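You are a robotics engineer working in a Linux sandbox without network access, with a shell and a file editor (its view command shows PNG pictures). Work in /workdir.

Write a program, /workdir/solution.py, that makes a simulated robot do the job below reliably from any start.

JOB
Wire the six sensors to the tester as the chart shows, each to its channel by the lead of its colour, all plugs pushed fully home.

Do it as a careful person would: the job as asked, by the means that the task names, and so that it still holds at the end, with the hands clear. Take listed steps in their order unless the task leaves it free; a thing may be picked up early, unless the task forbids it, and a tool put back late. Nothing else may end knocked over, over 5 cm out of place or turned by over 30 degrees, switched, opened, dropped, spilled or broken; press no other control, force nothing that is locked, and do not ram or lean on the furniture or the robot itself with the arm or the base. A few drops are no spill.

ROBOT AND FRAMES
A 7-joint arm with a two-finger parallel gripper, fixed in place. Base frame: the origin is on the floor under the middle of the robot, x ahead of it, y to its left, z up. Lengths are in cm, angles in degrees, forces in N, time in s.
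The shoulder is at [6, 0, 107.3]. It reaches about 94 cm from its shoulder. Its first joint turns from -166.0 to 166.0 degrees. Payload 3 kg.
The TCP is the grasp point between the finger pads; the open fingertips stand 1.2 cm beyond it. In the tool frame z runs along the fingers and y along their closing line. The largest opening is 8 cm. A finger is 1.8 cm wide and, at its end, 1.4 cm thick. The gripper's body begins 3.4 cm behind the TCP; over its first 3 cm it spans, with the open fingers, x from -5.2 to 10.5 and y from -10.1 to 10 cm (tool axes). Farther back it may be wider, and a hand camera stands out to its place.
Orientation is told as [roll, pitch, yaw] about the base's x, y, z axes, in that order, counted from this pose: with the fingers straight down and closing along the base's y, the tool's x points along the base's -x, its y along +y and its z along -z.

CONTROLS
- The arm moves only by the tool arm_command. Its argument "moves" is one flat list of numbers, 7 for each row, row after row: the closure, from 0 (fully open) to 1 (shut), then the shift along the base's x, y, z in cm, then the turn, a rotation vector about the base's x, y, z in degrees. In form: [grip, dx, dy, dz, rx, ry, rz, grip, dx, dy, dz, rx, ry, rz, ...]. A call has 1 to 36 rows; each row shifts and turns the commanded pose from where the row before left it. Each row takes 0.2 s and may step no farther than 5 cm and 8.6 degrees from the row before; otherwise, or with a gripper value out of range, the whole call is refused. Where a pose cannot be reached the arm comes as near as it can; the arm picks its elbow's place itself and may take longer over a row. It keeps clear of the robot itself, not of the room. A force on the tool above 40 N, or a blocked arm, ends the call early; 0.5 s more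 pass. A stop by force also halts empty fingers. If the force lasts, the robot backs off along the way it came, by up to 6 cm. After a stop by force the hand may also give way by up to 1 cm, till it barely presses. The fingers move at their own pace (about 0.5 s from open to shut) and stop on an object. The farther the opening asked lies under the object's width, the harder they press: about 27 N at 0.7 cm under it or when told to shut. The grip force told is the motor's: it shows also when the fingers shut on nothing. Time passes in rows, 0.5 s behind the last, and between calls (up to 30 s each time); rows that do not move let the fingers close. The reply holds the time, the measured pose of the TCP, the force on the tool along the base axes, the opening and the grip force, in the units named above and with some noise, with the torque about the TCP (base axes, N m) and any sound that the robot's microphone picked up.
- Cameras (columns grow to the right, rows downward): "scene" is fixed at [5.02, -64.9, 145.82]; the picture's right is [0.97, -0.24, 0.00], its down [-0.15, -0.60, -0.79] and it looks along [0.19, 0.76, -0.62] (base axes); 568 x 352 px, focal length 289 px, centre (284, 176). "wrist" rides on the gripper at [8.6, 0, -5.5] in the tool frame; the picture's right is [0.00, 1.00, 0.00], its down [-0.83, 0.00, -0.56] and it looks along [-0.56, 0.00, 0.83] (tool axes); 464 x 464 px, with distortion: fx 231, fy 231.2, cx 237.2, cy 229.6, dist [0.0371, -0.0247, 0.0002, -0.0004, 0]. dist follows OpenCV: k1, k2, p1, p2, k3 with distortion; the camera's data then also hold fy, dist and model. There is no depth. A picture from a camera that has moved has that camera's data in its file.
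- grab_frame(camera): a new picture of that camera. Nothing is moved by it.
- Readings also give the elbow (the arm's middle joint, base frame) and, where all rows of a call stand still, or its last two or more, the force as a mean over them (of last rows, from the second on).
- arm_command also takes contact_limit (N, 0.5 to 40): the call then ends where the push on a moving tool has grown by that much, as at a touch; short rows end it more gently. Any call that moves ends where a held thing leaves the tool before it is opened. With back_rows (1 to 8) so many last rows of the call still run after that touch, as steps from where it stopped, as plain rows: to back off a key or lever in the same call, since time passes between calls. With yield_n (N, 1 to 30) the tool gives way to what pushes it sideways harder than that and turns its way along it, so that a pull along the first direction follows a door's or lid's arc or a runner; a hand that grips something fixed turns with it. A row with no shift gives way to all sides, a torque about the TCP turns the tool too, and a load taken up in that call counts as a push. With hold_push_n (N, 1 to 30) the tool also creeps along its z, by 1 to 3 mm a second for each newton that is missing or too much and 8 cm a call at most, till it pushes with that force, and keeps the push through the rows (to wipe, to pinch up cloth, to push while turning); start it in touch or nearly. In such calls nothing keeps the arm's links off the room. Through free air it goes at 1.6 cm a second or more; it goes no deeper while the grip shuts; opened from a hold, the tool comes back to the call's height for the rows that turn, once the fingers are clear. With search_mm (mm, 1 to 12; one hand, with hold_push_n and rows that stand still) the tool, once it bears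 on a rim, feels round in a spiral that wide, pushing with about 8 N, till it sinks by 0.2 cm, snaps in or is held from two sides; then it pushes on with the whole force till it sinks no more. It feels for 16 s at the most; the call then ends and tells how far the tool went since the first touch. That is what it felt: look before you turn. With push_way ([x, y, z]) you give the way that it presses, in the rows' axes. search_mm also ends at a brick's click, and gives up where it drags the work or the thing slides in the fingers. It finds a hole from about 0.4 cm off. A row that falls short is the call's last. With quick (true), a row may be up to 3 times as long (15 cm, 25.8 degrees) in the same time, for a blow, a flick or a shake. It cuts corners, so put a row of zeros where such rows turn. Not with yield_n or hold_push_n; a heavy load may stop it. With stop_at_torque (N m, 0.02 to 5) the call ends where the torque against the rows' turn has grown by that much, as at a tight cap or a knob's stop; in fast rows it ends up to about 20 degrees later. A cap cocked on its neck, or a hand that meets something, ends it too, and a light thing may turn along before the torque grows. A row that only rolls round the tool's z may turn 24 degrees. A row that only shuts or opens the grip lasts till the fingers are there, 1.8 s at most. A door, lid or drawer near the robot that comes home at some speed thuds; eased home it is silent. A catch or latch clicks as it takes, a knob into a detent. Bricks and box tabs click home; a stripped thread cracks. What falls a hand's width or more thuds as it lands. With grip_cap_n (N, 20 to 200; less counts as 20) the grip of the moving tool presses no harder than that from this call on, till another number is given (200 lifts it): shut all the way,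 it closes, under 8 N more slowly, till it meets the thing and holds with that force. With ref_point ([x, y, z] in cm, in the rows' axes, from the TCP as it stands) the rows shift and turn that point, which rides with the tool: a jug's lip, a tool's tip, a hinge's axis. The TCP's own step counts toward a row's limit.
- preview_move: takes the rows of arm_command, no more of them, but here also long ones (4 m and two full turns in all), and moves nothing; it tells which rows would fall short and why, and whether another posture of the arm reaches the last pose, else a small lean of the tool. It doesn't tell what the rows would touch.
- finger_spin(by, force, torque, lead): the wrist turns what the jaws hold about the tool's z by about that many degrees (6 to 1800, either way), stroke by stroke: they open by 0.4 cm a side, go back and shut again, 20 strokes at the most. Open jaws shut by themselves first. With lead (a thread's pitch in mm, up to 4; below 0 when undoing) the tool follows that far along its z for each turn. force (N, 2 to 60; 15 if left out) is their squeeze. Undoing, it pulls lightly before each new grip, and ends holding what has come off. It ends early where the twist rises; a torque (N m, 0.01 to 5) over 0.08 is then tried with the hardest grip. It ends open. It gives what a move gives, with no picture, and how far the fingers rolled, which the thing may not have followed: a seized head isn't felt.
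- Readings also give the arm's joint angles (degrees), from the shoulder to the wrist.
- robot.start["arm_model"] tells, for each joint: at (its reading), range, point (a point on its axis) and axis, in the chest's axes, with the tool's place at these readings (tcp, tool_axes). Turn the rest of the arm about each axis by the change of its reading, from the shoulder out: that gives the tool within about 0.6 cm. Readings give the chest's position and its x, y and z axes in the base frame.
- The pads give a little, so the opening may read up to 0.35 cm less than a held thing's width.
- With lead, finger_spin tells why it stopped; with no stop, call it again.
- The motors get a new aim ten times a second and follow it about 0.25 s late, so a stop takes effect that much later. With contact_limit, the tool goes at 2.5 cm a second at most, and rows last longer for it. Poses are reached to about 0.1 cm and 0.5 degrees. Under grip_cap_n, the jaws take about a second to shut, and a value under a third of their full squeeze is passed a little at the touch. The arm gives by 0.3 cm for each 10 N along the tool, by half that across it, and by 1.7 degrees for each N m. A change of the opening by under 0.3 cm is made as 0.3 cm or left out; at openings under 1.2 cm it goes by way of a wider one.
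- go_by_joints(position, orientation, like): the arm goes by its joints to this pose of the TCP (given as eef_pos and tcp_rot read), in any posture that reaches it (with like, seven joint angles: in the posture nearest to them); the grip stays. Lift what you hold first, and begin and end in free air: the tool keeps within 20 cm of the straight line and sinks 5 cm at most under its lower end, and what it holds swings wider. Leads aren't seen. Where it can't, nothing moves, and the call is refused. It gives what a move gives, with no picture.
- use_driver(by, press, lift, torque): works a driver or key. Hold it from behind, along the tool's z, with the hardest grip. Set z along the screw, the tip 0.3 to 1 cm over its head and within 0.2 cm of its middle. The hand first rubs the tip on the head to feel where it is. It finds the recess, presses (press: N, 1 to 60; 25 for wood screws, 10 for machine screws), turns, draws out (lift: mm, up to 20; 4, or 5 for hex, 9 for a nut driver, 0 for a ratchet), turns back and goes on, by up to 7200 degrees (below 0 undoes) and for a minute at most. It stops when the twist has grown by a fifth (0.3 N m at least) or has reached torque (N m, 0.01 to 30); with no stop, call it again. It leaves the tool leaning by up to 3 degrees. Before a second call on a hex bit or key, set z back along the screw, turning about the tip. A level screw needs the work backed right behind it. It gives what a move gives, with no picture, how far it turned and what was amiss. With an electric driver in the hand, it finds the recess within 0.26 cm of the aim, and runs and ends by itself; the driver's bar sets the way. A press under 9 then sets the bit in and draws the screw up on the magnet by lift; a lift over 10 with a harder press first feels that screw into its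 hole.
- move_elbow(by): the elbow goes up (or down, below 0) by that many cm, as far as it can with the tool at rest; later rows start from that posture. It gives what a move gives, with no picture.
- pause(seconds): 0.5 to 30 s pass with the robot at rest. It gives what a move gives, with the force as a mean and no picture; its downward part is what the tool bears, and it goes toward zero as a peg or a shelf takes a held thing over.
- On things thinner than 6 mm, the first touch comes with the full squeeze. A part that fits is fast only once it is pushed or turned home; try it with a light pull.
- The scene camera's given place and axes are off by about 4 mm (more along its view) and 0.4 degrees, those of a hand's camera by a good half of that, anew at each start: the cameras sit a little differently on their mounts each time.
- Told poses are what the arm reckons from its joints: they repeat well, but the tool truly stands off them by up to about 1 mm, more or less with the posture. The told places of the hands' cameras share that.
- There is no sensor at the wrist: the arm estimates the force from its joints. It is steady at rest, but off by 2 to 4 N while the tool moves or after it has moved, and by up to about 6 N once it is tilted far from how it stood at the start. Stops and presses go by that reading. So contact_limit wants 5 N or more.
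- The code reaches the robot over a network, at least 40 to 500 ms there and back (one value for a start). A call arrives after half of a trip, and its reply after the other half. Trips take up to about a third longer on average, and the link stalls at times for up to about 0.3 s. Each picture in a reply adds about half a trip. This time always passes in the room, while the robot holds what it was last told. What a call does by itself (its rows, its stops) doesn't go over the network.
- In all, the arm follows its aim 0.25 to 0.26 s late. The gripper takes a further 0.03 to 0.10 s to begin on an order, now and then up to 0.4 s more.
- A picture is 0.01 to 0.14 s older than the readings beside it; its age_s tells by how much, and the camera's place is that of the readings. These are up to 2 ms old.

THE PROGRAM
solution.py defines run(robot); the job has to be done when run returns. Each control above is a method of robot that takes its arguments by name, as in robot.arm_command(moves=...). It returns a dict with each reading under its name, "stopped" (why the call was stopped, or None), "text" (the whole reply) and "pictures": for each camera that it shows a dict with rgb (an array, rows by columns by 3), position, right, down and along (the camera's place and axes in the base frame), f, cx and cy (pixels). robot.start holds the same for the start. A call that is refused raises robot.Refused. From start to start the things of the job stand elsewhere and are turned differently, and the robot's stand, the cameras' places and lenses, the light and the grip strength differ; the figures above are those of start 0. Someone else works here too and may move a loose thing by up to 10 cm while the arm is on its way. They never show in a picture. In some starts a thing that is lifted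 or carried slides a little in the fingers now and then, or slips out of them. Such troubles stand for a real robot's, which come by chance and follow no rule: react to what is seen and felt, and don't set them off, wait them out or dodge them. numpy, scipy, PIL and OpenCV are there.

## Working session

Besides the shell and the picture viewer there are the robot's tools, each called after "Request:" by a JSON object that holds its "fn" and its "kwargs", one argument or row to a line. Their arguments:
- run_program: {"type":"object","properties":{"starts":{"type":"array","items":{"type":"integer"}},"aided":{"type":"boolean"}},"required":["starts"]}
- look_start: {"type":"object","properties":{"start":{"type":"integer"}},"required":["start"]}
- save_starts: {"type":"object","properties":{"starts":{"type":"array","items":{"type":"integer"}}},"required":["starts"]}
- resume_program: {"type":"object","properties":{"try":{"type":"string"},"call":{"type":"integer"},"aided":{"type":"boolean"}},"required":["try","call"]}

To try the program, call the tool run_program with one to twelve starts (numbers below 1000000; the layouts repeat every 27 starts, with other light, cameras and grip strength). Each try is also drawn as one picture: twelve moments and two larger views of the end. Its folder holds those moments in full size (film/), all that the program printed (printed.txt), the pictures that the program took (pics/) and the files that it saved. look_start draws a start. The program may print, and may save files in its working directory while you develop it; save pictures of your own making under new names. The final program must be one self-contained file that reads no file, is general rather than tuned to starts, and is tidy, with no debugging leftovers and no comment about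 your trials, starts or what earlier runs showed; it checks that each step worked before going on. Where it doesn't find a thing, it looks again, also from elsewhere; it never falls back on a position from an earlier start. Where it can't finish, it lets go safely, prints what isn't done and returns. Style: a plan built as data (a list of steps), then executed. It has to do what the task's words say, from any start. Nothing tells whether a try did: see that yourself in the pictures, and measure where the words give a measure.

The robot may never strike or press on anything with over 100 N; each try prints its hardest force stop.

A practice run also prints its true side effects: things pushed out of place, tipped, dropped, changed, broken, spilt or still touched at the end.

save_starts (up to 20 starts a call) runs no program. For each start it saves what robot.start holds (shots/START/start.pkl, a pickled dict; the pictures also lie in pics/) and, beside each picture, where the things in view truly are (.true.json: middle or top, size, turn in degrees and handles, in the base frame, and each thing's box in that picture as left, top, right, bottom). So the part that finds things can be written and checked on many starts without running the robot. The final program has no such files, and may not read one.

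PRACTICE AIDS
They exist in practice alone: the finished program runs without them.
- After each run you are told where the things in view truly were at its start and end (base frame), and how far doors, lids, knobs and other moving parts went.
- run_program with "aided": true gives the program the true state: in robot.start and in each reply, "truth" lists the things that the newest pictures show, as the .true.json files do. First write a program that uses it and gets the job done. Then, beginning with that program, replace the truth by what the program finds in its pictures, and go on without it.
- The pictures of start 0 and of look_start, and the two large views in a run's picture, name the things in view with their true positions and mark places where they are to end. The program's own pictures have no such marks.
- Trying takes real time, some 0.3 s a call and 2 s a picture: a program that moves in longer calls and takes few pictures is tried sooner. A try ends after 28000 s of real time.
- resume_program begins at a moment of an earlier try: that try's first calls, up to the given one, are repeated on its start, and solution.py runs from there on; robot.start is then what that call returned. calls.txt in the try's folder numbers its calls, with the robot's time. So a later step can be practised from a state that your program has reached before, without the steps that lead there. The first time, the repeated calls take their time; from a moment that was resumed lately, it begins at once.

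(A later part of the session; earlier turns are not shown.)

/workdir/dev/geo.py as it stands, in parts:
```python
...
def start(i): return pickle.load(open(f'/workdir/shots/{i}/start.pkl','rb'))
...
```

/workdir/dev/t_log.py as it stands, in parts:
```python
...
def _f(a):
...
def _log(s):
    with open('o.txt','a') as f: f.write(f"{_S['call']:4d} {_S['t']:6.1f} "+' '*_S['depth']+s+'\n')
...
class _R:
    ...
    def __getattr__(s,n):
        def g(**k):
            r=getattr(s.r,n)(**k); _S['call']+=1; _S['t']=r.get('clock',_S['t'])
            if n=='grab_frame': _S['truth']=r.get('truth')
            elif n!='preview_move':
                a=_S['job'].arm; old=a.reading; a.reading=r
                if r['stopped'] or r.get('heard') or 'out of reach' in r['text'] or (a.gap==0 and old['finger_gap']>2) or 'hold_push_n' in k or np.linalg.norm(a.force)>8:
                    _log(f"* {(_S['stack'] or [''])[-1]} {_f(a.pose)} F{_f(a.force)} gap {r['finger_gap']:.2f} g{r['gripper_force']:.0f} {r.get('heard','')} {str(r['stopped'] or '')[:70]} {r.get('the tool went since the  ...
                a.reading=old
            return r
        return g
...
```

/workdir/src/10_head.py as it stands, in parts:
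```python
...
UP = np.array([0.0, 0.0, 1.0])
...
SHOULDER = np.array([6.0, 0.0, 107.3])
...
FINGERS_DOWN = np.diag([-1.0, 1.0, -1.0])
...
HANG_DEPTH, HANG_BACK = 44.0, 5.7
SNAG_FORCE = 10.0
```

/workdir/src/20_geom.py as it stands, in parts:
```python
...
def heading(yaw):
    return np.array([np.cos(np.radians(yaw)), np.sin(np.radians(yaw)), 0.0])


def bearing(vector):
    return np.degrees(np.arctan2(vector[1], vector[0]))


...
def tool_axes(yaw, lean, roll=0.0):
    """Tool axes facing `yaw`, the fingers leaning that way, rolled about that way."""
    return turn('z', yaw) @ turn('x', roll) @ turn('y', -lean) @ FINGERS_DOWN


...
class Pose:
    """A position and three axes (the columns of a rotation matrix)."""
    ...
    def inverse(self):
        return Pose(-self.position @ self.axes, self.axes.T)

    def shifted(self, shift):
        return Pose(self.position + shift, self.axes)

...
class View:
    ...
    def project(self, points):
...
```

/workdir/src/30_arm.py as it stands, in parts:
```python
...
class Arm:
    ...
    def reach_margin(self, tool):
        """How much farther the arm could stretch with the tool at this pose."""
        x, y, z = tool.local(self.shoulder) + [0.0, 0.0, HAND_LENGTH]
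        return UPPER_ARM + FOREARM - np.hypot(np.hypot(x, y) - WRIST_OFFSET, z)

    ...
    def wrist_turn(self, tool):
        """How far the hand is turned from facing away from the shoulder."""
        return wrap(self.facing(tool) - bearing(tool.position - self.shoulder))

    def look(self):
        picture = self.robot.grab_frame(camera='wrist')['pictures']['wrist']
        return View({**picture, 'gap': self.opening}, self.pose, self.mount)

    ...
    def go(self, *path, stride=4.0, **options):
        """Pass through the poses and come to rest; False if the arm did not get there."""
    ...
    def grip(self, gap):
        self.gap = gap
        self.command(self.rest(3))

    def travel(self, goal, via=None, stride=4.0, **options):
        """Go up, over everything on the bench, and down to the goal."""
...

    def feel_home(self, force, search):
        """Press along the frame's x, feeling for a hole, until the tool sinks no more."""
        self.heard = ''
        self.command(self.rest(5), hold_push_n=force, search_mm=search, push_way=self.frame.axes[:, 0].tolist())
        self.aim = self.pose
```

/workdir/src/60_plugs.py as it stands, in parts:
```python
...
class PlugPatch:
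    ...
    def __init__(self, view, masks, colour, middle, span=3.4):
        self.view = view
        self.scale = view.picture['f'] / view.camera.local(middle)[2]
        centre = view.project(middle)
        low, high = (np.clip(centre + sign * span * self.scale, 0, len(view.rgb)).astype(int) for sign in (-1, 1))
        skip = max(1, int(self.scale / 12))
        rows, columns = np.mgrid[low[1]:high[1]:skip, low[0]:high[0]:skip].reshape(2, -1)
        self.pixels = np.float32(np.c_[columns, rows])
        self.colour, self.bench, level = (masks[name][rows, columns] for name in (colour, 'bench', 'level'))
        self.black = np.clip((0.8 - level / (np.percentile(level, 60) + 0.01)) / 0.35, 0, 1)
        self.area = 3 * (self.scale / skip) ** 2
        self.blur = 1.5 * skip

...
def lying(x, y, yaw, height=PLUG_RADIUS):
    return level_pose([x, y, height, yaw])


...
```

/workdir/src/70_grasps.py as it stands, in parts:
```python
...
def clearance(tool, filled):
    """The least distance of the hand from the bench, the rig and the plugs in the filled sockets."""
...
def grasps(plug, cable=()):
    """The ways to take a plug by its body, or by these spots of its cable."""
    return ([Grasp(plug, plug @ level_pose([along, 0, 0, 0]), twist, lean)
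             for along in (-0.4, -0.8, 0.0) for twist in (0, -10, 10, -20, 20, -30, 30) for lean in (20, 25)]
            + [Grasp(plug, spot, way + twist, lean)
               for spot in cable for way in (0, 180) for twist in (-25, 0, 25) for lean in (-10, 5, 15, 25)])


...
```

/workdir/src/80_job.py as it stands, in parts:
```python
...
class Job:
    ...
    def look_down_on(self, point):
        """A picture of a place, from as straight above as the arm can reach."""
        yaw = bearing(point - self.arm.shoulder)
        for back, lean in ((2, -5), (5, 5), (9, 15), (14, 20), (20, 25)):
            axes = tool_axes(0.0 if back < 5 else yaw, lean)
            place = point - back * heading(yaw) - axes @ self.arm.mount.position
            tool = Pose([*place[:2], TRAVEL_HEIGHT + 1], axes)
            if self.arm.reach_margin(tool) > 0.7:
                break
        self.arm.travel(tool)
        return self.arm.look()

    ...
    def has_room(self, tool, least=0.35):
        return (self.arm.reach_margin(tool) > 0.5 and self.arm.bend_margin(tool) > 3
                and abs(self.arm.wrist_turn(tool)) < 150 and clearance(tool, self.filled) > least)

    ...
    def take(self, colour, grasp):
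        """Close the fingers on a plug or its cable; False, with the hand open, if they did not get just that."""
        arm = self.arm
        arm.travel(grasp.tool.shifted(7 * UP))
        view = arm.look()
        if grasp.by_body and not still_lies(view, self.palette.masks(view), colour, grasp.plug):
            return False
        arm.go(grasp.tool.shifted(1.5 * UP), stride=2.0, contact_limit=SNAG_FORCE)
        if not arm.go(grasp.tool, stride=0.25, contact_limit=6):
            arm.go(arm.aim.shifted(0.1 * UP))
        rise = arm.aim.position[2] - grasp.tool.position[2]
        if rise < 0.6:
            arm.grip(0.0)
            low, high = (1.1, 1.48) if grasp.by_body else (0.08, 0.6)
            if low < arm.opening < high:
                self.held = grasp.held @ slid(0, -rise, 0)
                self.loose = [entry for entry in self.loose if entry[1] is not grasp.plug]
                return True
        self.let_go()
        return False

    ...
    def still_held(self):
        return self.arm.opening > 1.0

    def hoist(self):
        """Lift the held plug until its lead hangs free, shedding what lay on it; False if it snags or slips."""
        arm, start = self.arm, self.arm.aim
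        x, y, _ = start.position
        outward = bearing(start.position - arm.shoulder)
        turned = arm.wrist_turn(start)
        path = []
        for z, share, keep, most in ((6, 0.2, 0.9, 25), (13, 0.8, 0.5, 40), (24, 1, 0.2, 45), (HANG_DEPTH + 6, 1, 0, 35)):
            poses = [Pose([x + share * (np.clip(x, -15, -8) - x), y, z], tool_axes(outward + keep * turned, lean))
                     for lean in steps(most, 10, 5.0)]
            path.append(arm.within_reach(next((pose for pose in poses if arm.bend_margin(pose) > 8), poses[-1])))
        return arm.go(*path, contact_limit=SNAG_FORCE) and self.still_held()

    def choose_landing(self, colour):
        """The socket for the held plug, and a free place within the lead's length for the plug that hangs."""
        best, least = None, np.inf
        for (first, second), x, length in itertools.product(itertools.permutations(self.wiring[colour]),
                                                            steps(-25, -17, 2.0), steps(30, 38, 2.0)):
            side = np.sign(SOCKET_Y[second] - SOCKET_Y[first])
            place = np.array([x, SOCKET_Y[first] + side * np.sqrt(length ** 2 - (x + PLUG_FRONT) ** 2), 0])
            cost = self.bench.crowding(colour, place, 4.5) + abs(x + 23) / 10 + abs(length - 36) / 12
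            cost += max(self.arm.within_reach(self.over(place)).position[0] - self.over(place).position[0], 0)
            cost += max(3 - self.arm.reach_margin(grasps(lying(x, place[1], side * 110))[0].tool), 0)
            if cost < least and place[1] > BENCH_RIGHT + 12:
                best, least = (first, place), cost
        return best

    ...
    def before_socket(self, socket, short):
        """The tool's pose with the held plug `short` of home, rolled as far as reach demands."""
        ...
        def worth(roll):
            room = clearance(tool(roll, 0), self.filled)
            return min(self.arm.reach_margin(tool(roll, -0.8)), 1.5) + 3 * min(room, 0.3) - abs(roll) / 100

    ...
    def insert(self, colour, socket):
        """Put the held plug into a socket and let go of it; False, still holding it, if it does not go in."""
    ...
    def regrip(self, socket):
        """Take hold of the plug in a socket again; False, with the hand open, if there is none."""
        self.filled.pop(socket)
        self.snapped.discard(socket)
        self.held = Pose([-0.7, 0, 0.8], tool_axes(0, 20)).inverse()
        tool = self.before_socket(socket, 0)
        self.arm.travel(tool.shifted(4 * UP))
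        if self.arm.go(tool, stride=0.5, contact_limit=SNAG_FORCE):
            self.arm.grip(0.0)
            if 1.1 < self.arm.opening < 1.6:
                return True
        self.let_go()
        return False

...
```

View /workdir/v/a.png

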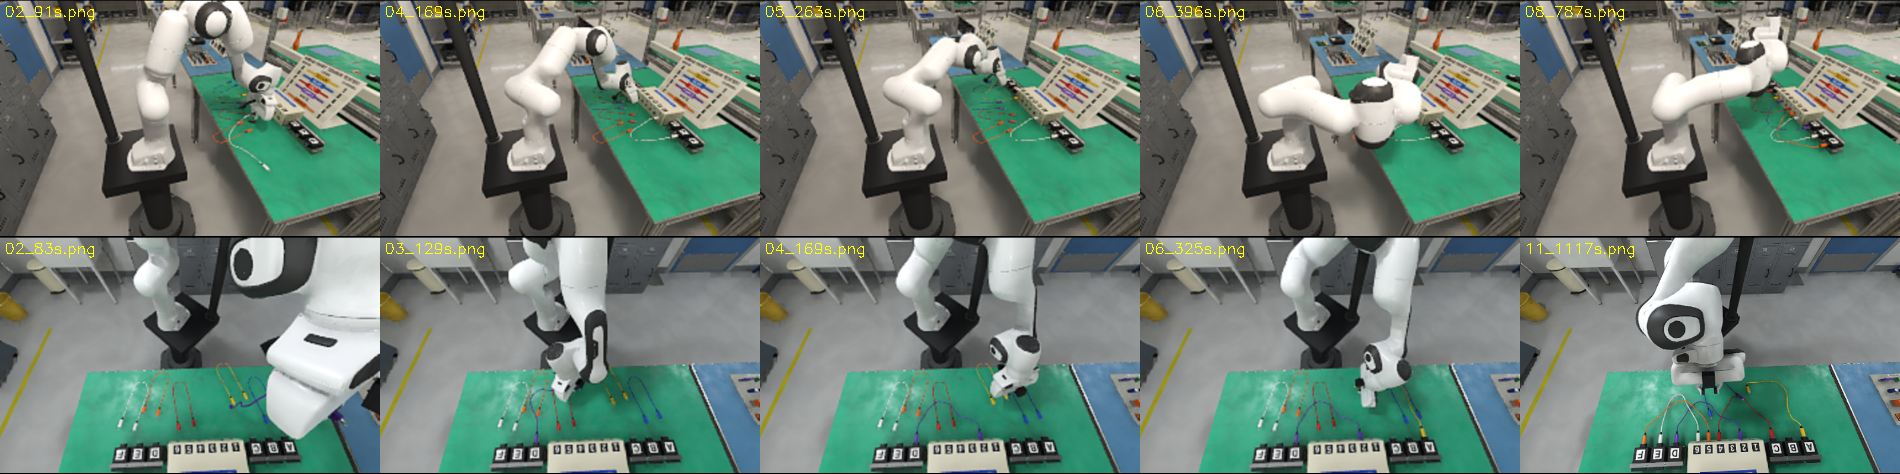

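```bash
cd /workdir; python3 - <<'EOF'
p='/workdir/src/30_arm.py'; s=open(p).read()
s=s.replace('''    def feel_home(self''','''    def straighten(self):
        """Bring the elbow back over the line from shoulder to hand if it has wandered; begin in free air."""
        joints = self.reading['joint angles']
        if abs(joints[2]) < 20 and abs(joints[4]) < 60:
            return
        outward = bearing(self.aim.position - self.shoulder)
        self.go(self.aim.shifted(max(22 - self.aim.position[2], 0) * UP - 3 * heading(outward)))
        rest = self.frame @ Pose([*(self.shoulder + 54 * heading(outward))[:2], 26], tool_axes(outward, 0))
        angles = Rotation.from_matrix(rest.axes @ FINGERS_DOWN).as_euler('xyz', degrees=True)
        try:
            self.reading = self.robot.go_by_joints(position=rest.position.tolist(), orientation=angles.tolist(),
                                                   like=[bearing(rest.position - SHOULDER), 5, 0, 120, 0, 55, 0])
        except self.robot.Refused:
            self.reading = self.robot.move_elbow(by=30)
        self.aim = self.pose

    def feel_home(self''')
open(p,'w').write(s)
p='/workdir/src/80_job.py'; s=open(p).read()
s=s.replace('''        yaw = bearing(point - self.arm.shoulder)
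        for back''','''        self.arm.straighten()
        yaw = bearing(point - self.arm.shoulder)
        for back''')
s=s.replace("and abs(self.arm.wrist_turn(tool)) < 150 and","and -105 < self.arm.wrist_turn(tool) < 160 and")
s=s.replace("((6, 0.2, 0.9, 25), (13, 0.8, 0.5, 40), (24, 1, 0.2, 45), (HANG_DEPTH + 6, 1, 0, 35))","((6, 0.2, 0.8, 22), (13, 0.8, 0.2, 30), (24, 1, 0, 40), (HANG_DEPTH + 6, 1, 0, 35))")
s=s.replace("np.clip(x, -15, -8) - x","np.clip(x, -13, -8) - x")
s=s.replace('''            cost += max(3 - self.arm.reach_margin(grasps(lying(x, place[1], side * 110))[0].tool), 0)
''','''            again = grasps(lying(x, place[1], side * 90))[0].tool
            cost += max(3 - self.arm.reach_margin(again), 0) + max(-100 - self.arm.wrist_turn(again), 0) / 12
''')
s=s.replace('''        self.filled.pop(socket)
        self.snapped.discard(socket)
        self.held = Pose([-0.7, 0, 0.8], tool_axes(0, 20)).inverse()
        tool = self.before_socket(socket, 0)
        self.arm.travel(tool.shifted(4 * UP))
        if self.arm.go(tool, stride=0.5, contact_limit=SNAG_FORCE):
            self.arm.grip(0.0)
            if 1.1 < self.arm.opening < 1.6:
                return True
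''','''        self.held = Pose([-0.7, 0, 0.8], tool_axes(0, 20)).inverse()
        tool = self.before_socket(socket, 0)
        if self.arm.travel(tool.shifted(4 * UP)) and self.arm.go(tool, stride=0.5, contact_limit=SNAG_FORCE):
            self.arm.grip(0.0)
            self.filled.pop(socket)
            self.snapped.discard(socket)
            if self.still_held():
                return True
''')
s=s.replace("            room = clearance(tool(roll, 0), self.filled)\n","            room = clearance(tool(roll, 0), set(self.filled) - {socket})\n")
s=s.replace('''        arm.travel(grasp.tool.shifted(7 * UP))
        view = arm.look()
''','''        if not arm.travel(grasp.tool.shifted(7 * UP)):
            return False
        view = arm.look()
''')
open(p,'w').write(s)
p='/workdir/src/60_plugs.py'; s=open(p).read()
s=s.replace('''        centre = view.project(middle)
        low, high''','''        centre = np.clip(view.project(middle), 0, len(view.rgb) - 1)
        low, high''')
open(p,'w').write(s)
p='/workdir/dev/t_log.py'; s=open(p).read()
s=s.replace("                a.reading=old\n","""                with open('j.txt','a') as f: f.write(f"{_S['call']} {(_S['stack'] or ['-'])[-1]} {n[:5]} {_f(a.pose)} {[round(x) for x in r['joint angles']]}\\n")
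                if n in ('go_by_joints','move_elbow'): _log(n)
                if 'out of reach' in r['text']: _log(f"J{[round(x) for x in r['joint angles']]}".replace(' ',''))
                a.reading=old
""")
open(p,'w').write(s)
p='/workdir/dev/sm'; s=open(p).read()
s=s.replace("            if l.strip(): out.append(l.strip()[:150])\n","            if l.strip() and not l.startswith(' '): out.append(l.strip()[:150])\n")
s=s.replace("        out.append(f'{n} {t}')\n","        t=re.sub(r' F\\[.*?\\] gap [\\d.]+ g\\d+ OOR',' OOR',t); t=re.sub(r'the force on the tool changed.*','touch',t); t=re.sub(r'the held thing left.*','SLIP',t); t=re.sub(r'it sank and bears.*;','',t); t=re.sub(r'T\\((.*?) ',lambda m:'T('+','.join(f'{float(x):.1f}' for x in m[1].split(','))+' ',t)\n        out.append(f'{n} {t}' if t!='go_by_joints' else 'gj')\n")
s=s.replace("if xs else '',txt)","if xs else '',txt[:int(sys.argv[2]) if len(sys.argv)>2 else 1100])")
s=s.replace("(\\n  \\d+ [A-Z]+; )+(\\n|$)","(\\n  \\d+ [A-Z]+; (?:gj; )*)+(\\n|$)").replace("r'\\2',txt","r'\\2',txt")
open(p,'w').write(s)
EOF
dev/mk; dev/lg 011_start26 165 182; python3 -c "
import sys; sys.path.insert(0,'dev'); import geo; print([k for k in geo.start(0)])"
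```

```text
168   * take T(-23.37,24.67,1.83 y88 l21) F[0.6,-1.8,1.2] gap 1.33 g30
169  insert(red,2)
170    fit_held [[0.24,-0.4,1.38],0.86]
170   measure_hold(red,2) -> True
172    * push T(-2.93,20.01,5.47 y-0 l21) F[1.5,-0.5,0.6] gap 1.33 g31  touch
174    * push T(-1.88,19.97,4.82 y0 l21) F[-27.9,-1.7,-1.1] gap 1.30 g31
175   push(2) -> True
179   fit_seated(red,2) -> None
179  regrip(2)
182   * regrip T(-2.14,19.85,4.94 y-0 l20) F[1.1,-0.9,-0.8] gap 0.00 g24
['stopped', 'text', 'clock', 'eef_pos', 'tcp_rot', 'wrist_force', 'ft_torque', 'finger_gap', 'gripper_force', 'joint angles', 'elbow', 'chest position', 'chest axes', 'pictures', 'arm_model']
```

```bash
cd /workdir && wc -l src/*.py && cat src/10_head.py src/20_geom.py src/30_arm.py
```

```text
   62 src/10_head.py
  145 src/20_geom.py
  141 src/30_arm.py
  123 src/40_rig.py
   86 src/50_chart.py
  259 src/60_plugs.py
   74 src/70_grasps.py
  447 src/80_job.py
   19 src/90_run.py
 1356 total
"""Wire six sensors to a tester as its chart shows.

Lengths are in cm, angles in degrees, forces in N.  The rig frame has its origin on
the bench under the middle of the row of sockets, x into the sockets, y to the left
and z up.  A plug's frame has its origin in the plug's middle and x along its pin.
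"""
import itertools

import cv2
import numpy as np
from scipy import ndimage, optimize
from scipy.spatial.transform import Rotation

UP = np.array([0.0, 0.0, 1.0])

# The robot.
SHOULDER = np.array([6.0, 0.0, 107.3])
UPPER_ARM, FOREARM, WRIST_OFFSET, HAND_LENGTH = 32.65, 39.25, 8.8, 20.7
WRIST_BEND = 111.0
FINGERS_DOWN = np.diag([-1.0, 1.0, -1.0])
FULL_GAP, WORK_GAP = 8.0, 2.8
TIP_HEIGHT = 0.15
# Edges of an open finger's pad in the tool frame: middle, outward normal, length.
PAD_EDGES = [([0.9, 4.924, 0.2], [0, 1, 0], 0.8), ([0.9, 4.4, 0.965], [0, 0, 1], 0.4),
             ([-0.8, 4.39, -0.53], [0, 0, -1], 0.2)]

# The tester and the sensors.
SOCKET_Y = np.array([33.1, 26.5, 19.9, 11.0, 6.6, 2.2, -2.2, -6.6, -11.0, -19.9, -26.5, -33.1])
ON_TESTER = np.abs(SOCKET_Y) < 15
SENSORS, CHANNELS, SOCKET_NAMES = 'ABCDEF', '123456', 'ABC123456DEF'
SOCKET_HEIGHT = 4.12
SOCKETS = np.outer(SOCKET_Y, [0, 1, 0]) + SOCKET_HEIGHT * UP
TESTER_TOP, TESTER_HALF_WIDTH, TESTER_DEPTH = 8.8, 14.3, 13.0
# Their outlines: range in x, range in y, height.
RIG_BLOCKS = [((0, TESTER_DEPTH), (-TESTER_HALF_WIDTH, TESTER_HALF_WIDTH), TESTER_TOP),
              ((0, 8), (16.4, 36.6), 5.7), ((0, 8), (-36.6, -16.4), 5.7)]
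BENCH_FRONT, BENCH_RIGHT = -32.5, -55.0
TRAVEL_HEIGHT = 11.0

# The chart, in a frame at its foot: the way up its face, and its rows and columns.
CHART_SLOPE = np.array([0.5, 0.0, 0.866])
CHART_ROWS = 23.0 - 3.54 * np.arange(6)
LETTER_COLUMN, DIGIT_COLUMN = 15.45, -15.2
# Strokes of its signs; each pair of digits is a point, rightward and upward, from 0 to 9.
STROKES = {'A': ['00 39 69 90', '12 82'], 'B': ['05 65 97 98 69 09 00 60 91 93 65'],
           'C': ['97 98 69 39 08 01 30 60 91 93'], 'D': ['00 09 69 98 91 60 00'],
           'E': ['99 19 10 90', '15 75'], 'F': ['99 19 10', '15 75'],
           '1': ['18 69 60'], '2': ['07 08 39 69 98 96 02 00 90'],
           '3': ['08 39 69 98 96 55 35 55 94 91 60 30 01 02'], '4': ['70 79 59 03 02 92'],
           '5': ['89 19 05 56 95 91 60 30 01 02'], '6': ['98 69 39 08 01 30 60 91 94 65 05']}
PRINT_COLOURS = {'yellow': (1.0, 0.85, 0.25), 'blue': (0.2, 0.35, 0.9), 'red': (0.8, 0.17, 0.17),
                 'purple': (0.45, 0.27, 0.78), 'white': (1.0, 1.0, 1.0), 'orange': (1.05, 0.5, 0.22)}

# The leads.  Tints are (red - green, blue - yellow) shares with the tester's lid as white.
TINTS = {'yellow': (0.075, -0.33), 'blue': (-0.12, 0.42), 'red': (0.47, -0.245),
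         'purple': (0.095, 0.29), 'white': (-0.012, 0.03), 'orange': (0.28, -0.3)}
PLUG_RADIUS, PLUG_FRONT, PIN_TIP = 0.7, 1.6, 2.5
BODY_PROFILE = [(-1.55, 0.52), (-1.2, PLUG_RADIUS), (PLUG_FRONT, PLUG_RADIUS)]
BOOT_PROFILE = [(-2.5, 0.27), (-1.55, 0.39)]
# A lead that hangs from the hand: how far below and behind the grasp point its other plug ends.
HANG_DEPTH, HANG_BACK = 44.0, 5.7
SNAG_FORCE = 10.0


class Unfinished(Exception):
    """The job cannot be taken any further."""


# ---------------------------------------------------------------- geometry

def turn(axis, angle):
    return Rotation.from_euler(axis, angle, degrees=True).as_matrix()


def heading(yaw):
    return np.array([np.cos(np.radians(yaw)), np.sin(np.radians(yaw)), 0.0])


def bearing(vector):
    return np.degrees(np.arctan2(vector[1], vector[0]))


def wrap(angle):
    return (angle + 180.0) % 360.0 - 180.0


def tool_axes(yaw, lean, roll=0.0):
    """Tool axes facing `yaw`, the fingers leaning that way, rolled about that way."""
    return turn('z', yaw) @ turn('x', roll) @ turn('y', -lean) @ FINGERS_DOWN


def grid(rows, columns):
    """Points rows[i] + columns[j] as an array of rows by columns by 3."""
    return np.asarray(rows)[:, None, :] + np.asarray(columns)[None, :, :]


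def area(xs, ys, step):
    """A grid of points at height zero over these ranges of x and y."""
    return grid(np.outer(steps(*xs, step), [1, 0, 0]), np.outer(steps(*ys, step), [0, 1, 0]))


def box(xs, ys, zs):
    """All points with these coordinates."""
    return np.array(list(itertools.product(xs, ys, zs)), float)


def steps(low, high, step):
    return np.linspace(low, high, int(round(abs(high - low) / step)) + 1)


class Pose:
    """A position and three axes (the columns of a rotation matrix)."""

    def __init__(self, position, axes):
        self.position = np.array(position, float)
        self.axes = np.array(axes, float)

    def __call__(self, points):
        return np.asarray(points, float) @ self.axes.T + self.position

    def __matmul__(self, other):
        return Pose(self(other.position), self.axes @ other.axes)

    def local(self, points):
        return (np.asarray(points, float) - self.position) @ self.axes

    def inverse(self):
        return Pose(-self.position @ self.axes, self.axes.T)

    def shifted(self, shift):
        return Pose(self.position + shift, self.axes)

    @property
    def yaw(self):
        return bearing(self.axes[:, 0])


def small_pose(numbers):
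    """The pose given by a shift and a rotation vector."""
    return Pose(numbers[:3], Rotation.from_rotvec(numbers[3:6], degrees=True).as_matrix())


def level_pose(numbers):
    """The pose given by a position and a yaw."""
    return Pose(numbers[:3], turn('z', numbers[3]))


class View:
    """A wrist picture, with the tool's pose and the camera's pose on the tool."""

    def __init__(self, picture, tool, mount):
        self.picture = picture
        self.rgb = picture['rgb']
        self.tool = tool
        self.mount = mount
        self.camera = tool @ mount

    def mounted(self, mount):
        return View(self.picture, self.tool, mount)

    def within(self, frame):
        """The same picture, for points given in another frame."""
        return View(self.picture, frame.inverse() @ self.tool, self.mount)

    def in_hand(self):
        return self.within(self.tool)

    def project(self, points):
        lens = self.picture
        local = self.camera.local(points)
        depth = np.maximum(local[..., 2], 1e-3)
        x, y = local[..., 0] / depth, local[..., 1] / depth
        k1, k2, p1, p2, k3 = lens.get('dist', np.zeros(5))
        r2 = np.minimum(x * x + y * y, 2.2)
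        gain = 1 + r2 * (k1 + r2 * (k2 + r2 * k3))
        u = x * gain + 2 * p1 * x * y + p2 * (r2 + 2 * x * x)
        v = y * gain + 2 * p2 * x * y + p1 * (r2 + 2 * y * y)
        return np.stack([lens['f'] * u + lens['cx'],
                         lens.get('fy', lens['f']) * v + lens['cy']], -1)

    def holds(self, points, border=2):
        pixels = self.project(points)
        size = np.array(self.rgb.shape[1::-1])
        return np.all((pixels >= border) & (pixels <= size - 1 - border), axis=-1)

    def sample(self, points, image=None):
        """The image's values at a grid of points in the room."""
        image = self.rgb if image is None else image
        pixels = np.clip(self.project(points), -9, 9999).astype(np.float32)
        return cv2.remap(image, pixels[..., 0], pixels[..., 1], cv2.INTER_LINEAR)

    def grey(self):
        return self.rgb.astype(np.float32).mean(axis=2)


def likeness(a, b):
    """Normalised correlation of two arrays."""
    a, b = a - a.mean(), b - b.mean()
    return float((a * b).sum() / (np.sqrt((a * a).sum() * (b * b).sum()) + 1e-6))


def climb(score, start, sizes, rounds=300):
    """The numbers near `start` with the best score, and that score."""
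    simplex = np.vstack([np.zeros(len(start)), np.eye(len(start))])
    found = optimize.minimize(lambda x: -score(start + x * sizes), simplex[0], method='Nelder-Mead',
                              options=dict(initial_simplex=simplex, xatol=0.02, fatol=1e-4, maxfev=rounds))
    return start + found.x * sizes, -found.fun


# ---------------------------------------------------------------- the arm

class Arm:
    """Moves the tool and takes wrist pictures, with all poses in a frame of choice."""

    def __init__(self, robot):
        self.robot = robot
        self.reading = robot.start
        self.frame = level_pose(np.zeros(4))
        self.aim = self.pose
        self.gap = FULL_GAP
        self.heard = ''
        picture = robot.start['pictures']['wrist']
        axes = Rotation.from_matrix(np.array([picture['right'], picture['down'], picture['along']]).T)
        self.mount = self.pose.inverse() @ Pose(picture['position'], axes.as_matrix())

    def work_in(self, frame):
        self.aim = frame.inverse() @ self.frame @ self.aim
        self.frame = frame

    @property
    def pose(self):
        axes = Rotation.from_euler('xyz', self.reading['tcp_rot'], degrees=True).as_matrix()
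        return self.frame.inverse() @ Pose(self.reading['eef_pos'], axes @ FINGERS_DOWN)

    @property
    def force(self):
        return np.array(self.reading.get('mean force', self.reading['wrist_force'])) @ self.frame.axes

    @property
    def opening(self):
        return self.reading['finger_gap']

    @property
    def shoulder(self):
        return self.frame.local(SHOULDER)

    def reach_margin(self, tool):
        """How much farther the arm could stretch with the tool at this pose."""
        x, y, z = tool.local(self.shoulder) + [0.0, 0.0, HAND_LENGTH]
        return UPPER_ARM + FOREARM - np.hypot(np.hypot(x, y) - WRIST_OFFSET, z)

    def bend_margin(self, tool):
        """How many degrees farther the wrist could lean the tool away from the shoulder."""
        flange = tool([0, 0, -HAND_LENGTH]) - self.shoulder
        lean = np.arcsin(tool.axes[:, 2] @ heading(bearing(flange)))
        out, up = np.hypot(*flange[:2]) - WRIST_OFFSET * np.cos(lean), flange[2] - WRIST_OFFSET * np.sin(lean)
        span = np.hypot(out, up)
        at_wrist = np.arccos(np.clip((FOREARM ** 2 + span ** 2 - UPPER_ARM ** 2) / (2 * FOREARM * span), -1, 1))
        return WRIST_BEND - np.degrees(at_wrist - np.arctan2(up, out) + lean)

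    def within_reach(self, tool):
        """The pose, brought toward the shoulder if the arm cannot stretch that far."""
        while self.reach_margin(tool) < 0.5:
            tool = tool.shifted(-0.5 * heading(bearing(tool.position - self.shoulder)))
        return tool

    @staticmethod
    def facing(tool):
        return wrap(bearing(tool.axes[:, 1]) - 90)

    @staticmethod
    def lean(tool):
        return np.degrees(np.arcsin(-tool.axes[2, 0]))

    def wrist_turn(self, tool):
        """How far the hand is turned from facing away from the shoulder."""
        return wrap(self.facing(tool) - bearing(tool.position - self.shoulder))

    def look(self):
        picture = self.robot.grab_frame(camera='wrist')['pictures']['wrist']
        return View({**picture, 'gap': self.opening}, self.pose, self.mount)

    def rows(self, start, end, stride):
        shift = self.frame.axes @ (end.position - start.position)
        spin = self.frame.axes @ Rotation.from_matrix(end.axes @ start.axes.T).as_rotvec(degrees=True)
        count = int(np.ceil(max(np.linalg.norm(shift) / stride, np.linalg.norm(spin) / 8.0, 1e-6)))
        return [[1 - self.gap / FULL_GAP, *(shift / count), *(spin / count)]] * count

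    def command(self, rows, **options):
        """Run rows; False if they were cut short."""
        for first in range(0, len(rows), 36):
            moves = [float(value) for row in rows[first:first + 36] for value in row]
            self.reading = self.robot.arm_command(moves=moves, **options)
            self.heard += str(self.reading.get('heard', ''))
            if self.reading['stopped'] or 'out of reach' in self.reading['text']:
                self.aim = self.pose
                return False
        return True

    def rest(self, count):
        return self.rows(self.aim, self.aim, 1.0) * count

    def go(self, *path, stride=4.0, **options):
        """Pass through the poses and come to rest; False if the arm did not get there."""
        rows = []
        for pose in path:
            rows += self.rows(self.aim, pose, stride)
            self.aim = pose
        arrived = self.command(rows + self.rest(2), **options)
        if np.linalg.norm(self.force) < 6 and np.linalg.norm(self.pose.position - self.aim.position) > 0.3:
            self.aim = self.pose
        return arrived

    def grip(self, gap):
        self.gap = gap
        self.command(self.rest(3))

    def travel(self, goal, via=None, stride=4.0, **options):
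        """Go up, over everything on the bench, and down to the goal."""
        start, end = (pose.shifted(max(TRAVEL_HEIGHT - pose.position[2], 0) * UP) for pose in (via or self.aim, goal))
        path = [start, end, goal]
        turns = self.wrist_turn(start), self.wrist_turn(end)
        if abs(turns[0] - turns[1]) > 120:
            middle = (start.position + end.position) / 2
            path.insert(1, Pose(middle, tool_axes(bearing(middle - self.shoulder) + np.mean(turns), 10)))
        return self.go(*path, stride=stride, **options)

    def straighten(self):
        """Bring the elbow back over the line from shoulder to hand if it has wandered; begin in free air."""
        joints = self.reading['joint angles']
        if abs(joints[2]) < 20 and abs(joints[4]) < 60:
            return
        outward = bearing(self.aim.position - self.shoulder)
        self.go(self.aim.shifted(max(22 - self.aim.position[2], 0) * UP - 3 * heading(outward)))
        rest = self.frame @ Pose([*(self.shoulder + 54 * heading(outward))[:2], 26], tool_axes(outward, 0))
        angles = Rotation.from_matrix(rest.axes @ FINGERS_DOWN).as_euler('xyz', degrees=True)
        try:
            self.reading = self.robot.go_by_joints(position=rest.position.tolist(), orientation=angles.tolist(),
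                                                   like=[bearing(rest.position - SHOULDER), 5, 0, 120, 0, 55, 0])
        except self.robot.Refused:
            self.reading = self.robot.move_elbow(by=30)
        self.aim = self.pose

    def feel_home(self, force, search):
        """Press along the frame's x, feeling for a hole, until the tool sinks no more."""
        self.heard = ''
        self.command(self.rest(5), hold_push_n=force, search_mm=search, push_way=self.frame.axes[:, 0].tolist())
        self.aim = self.pose
```

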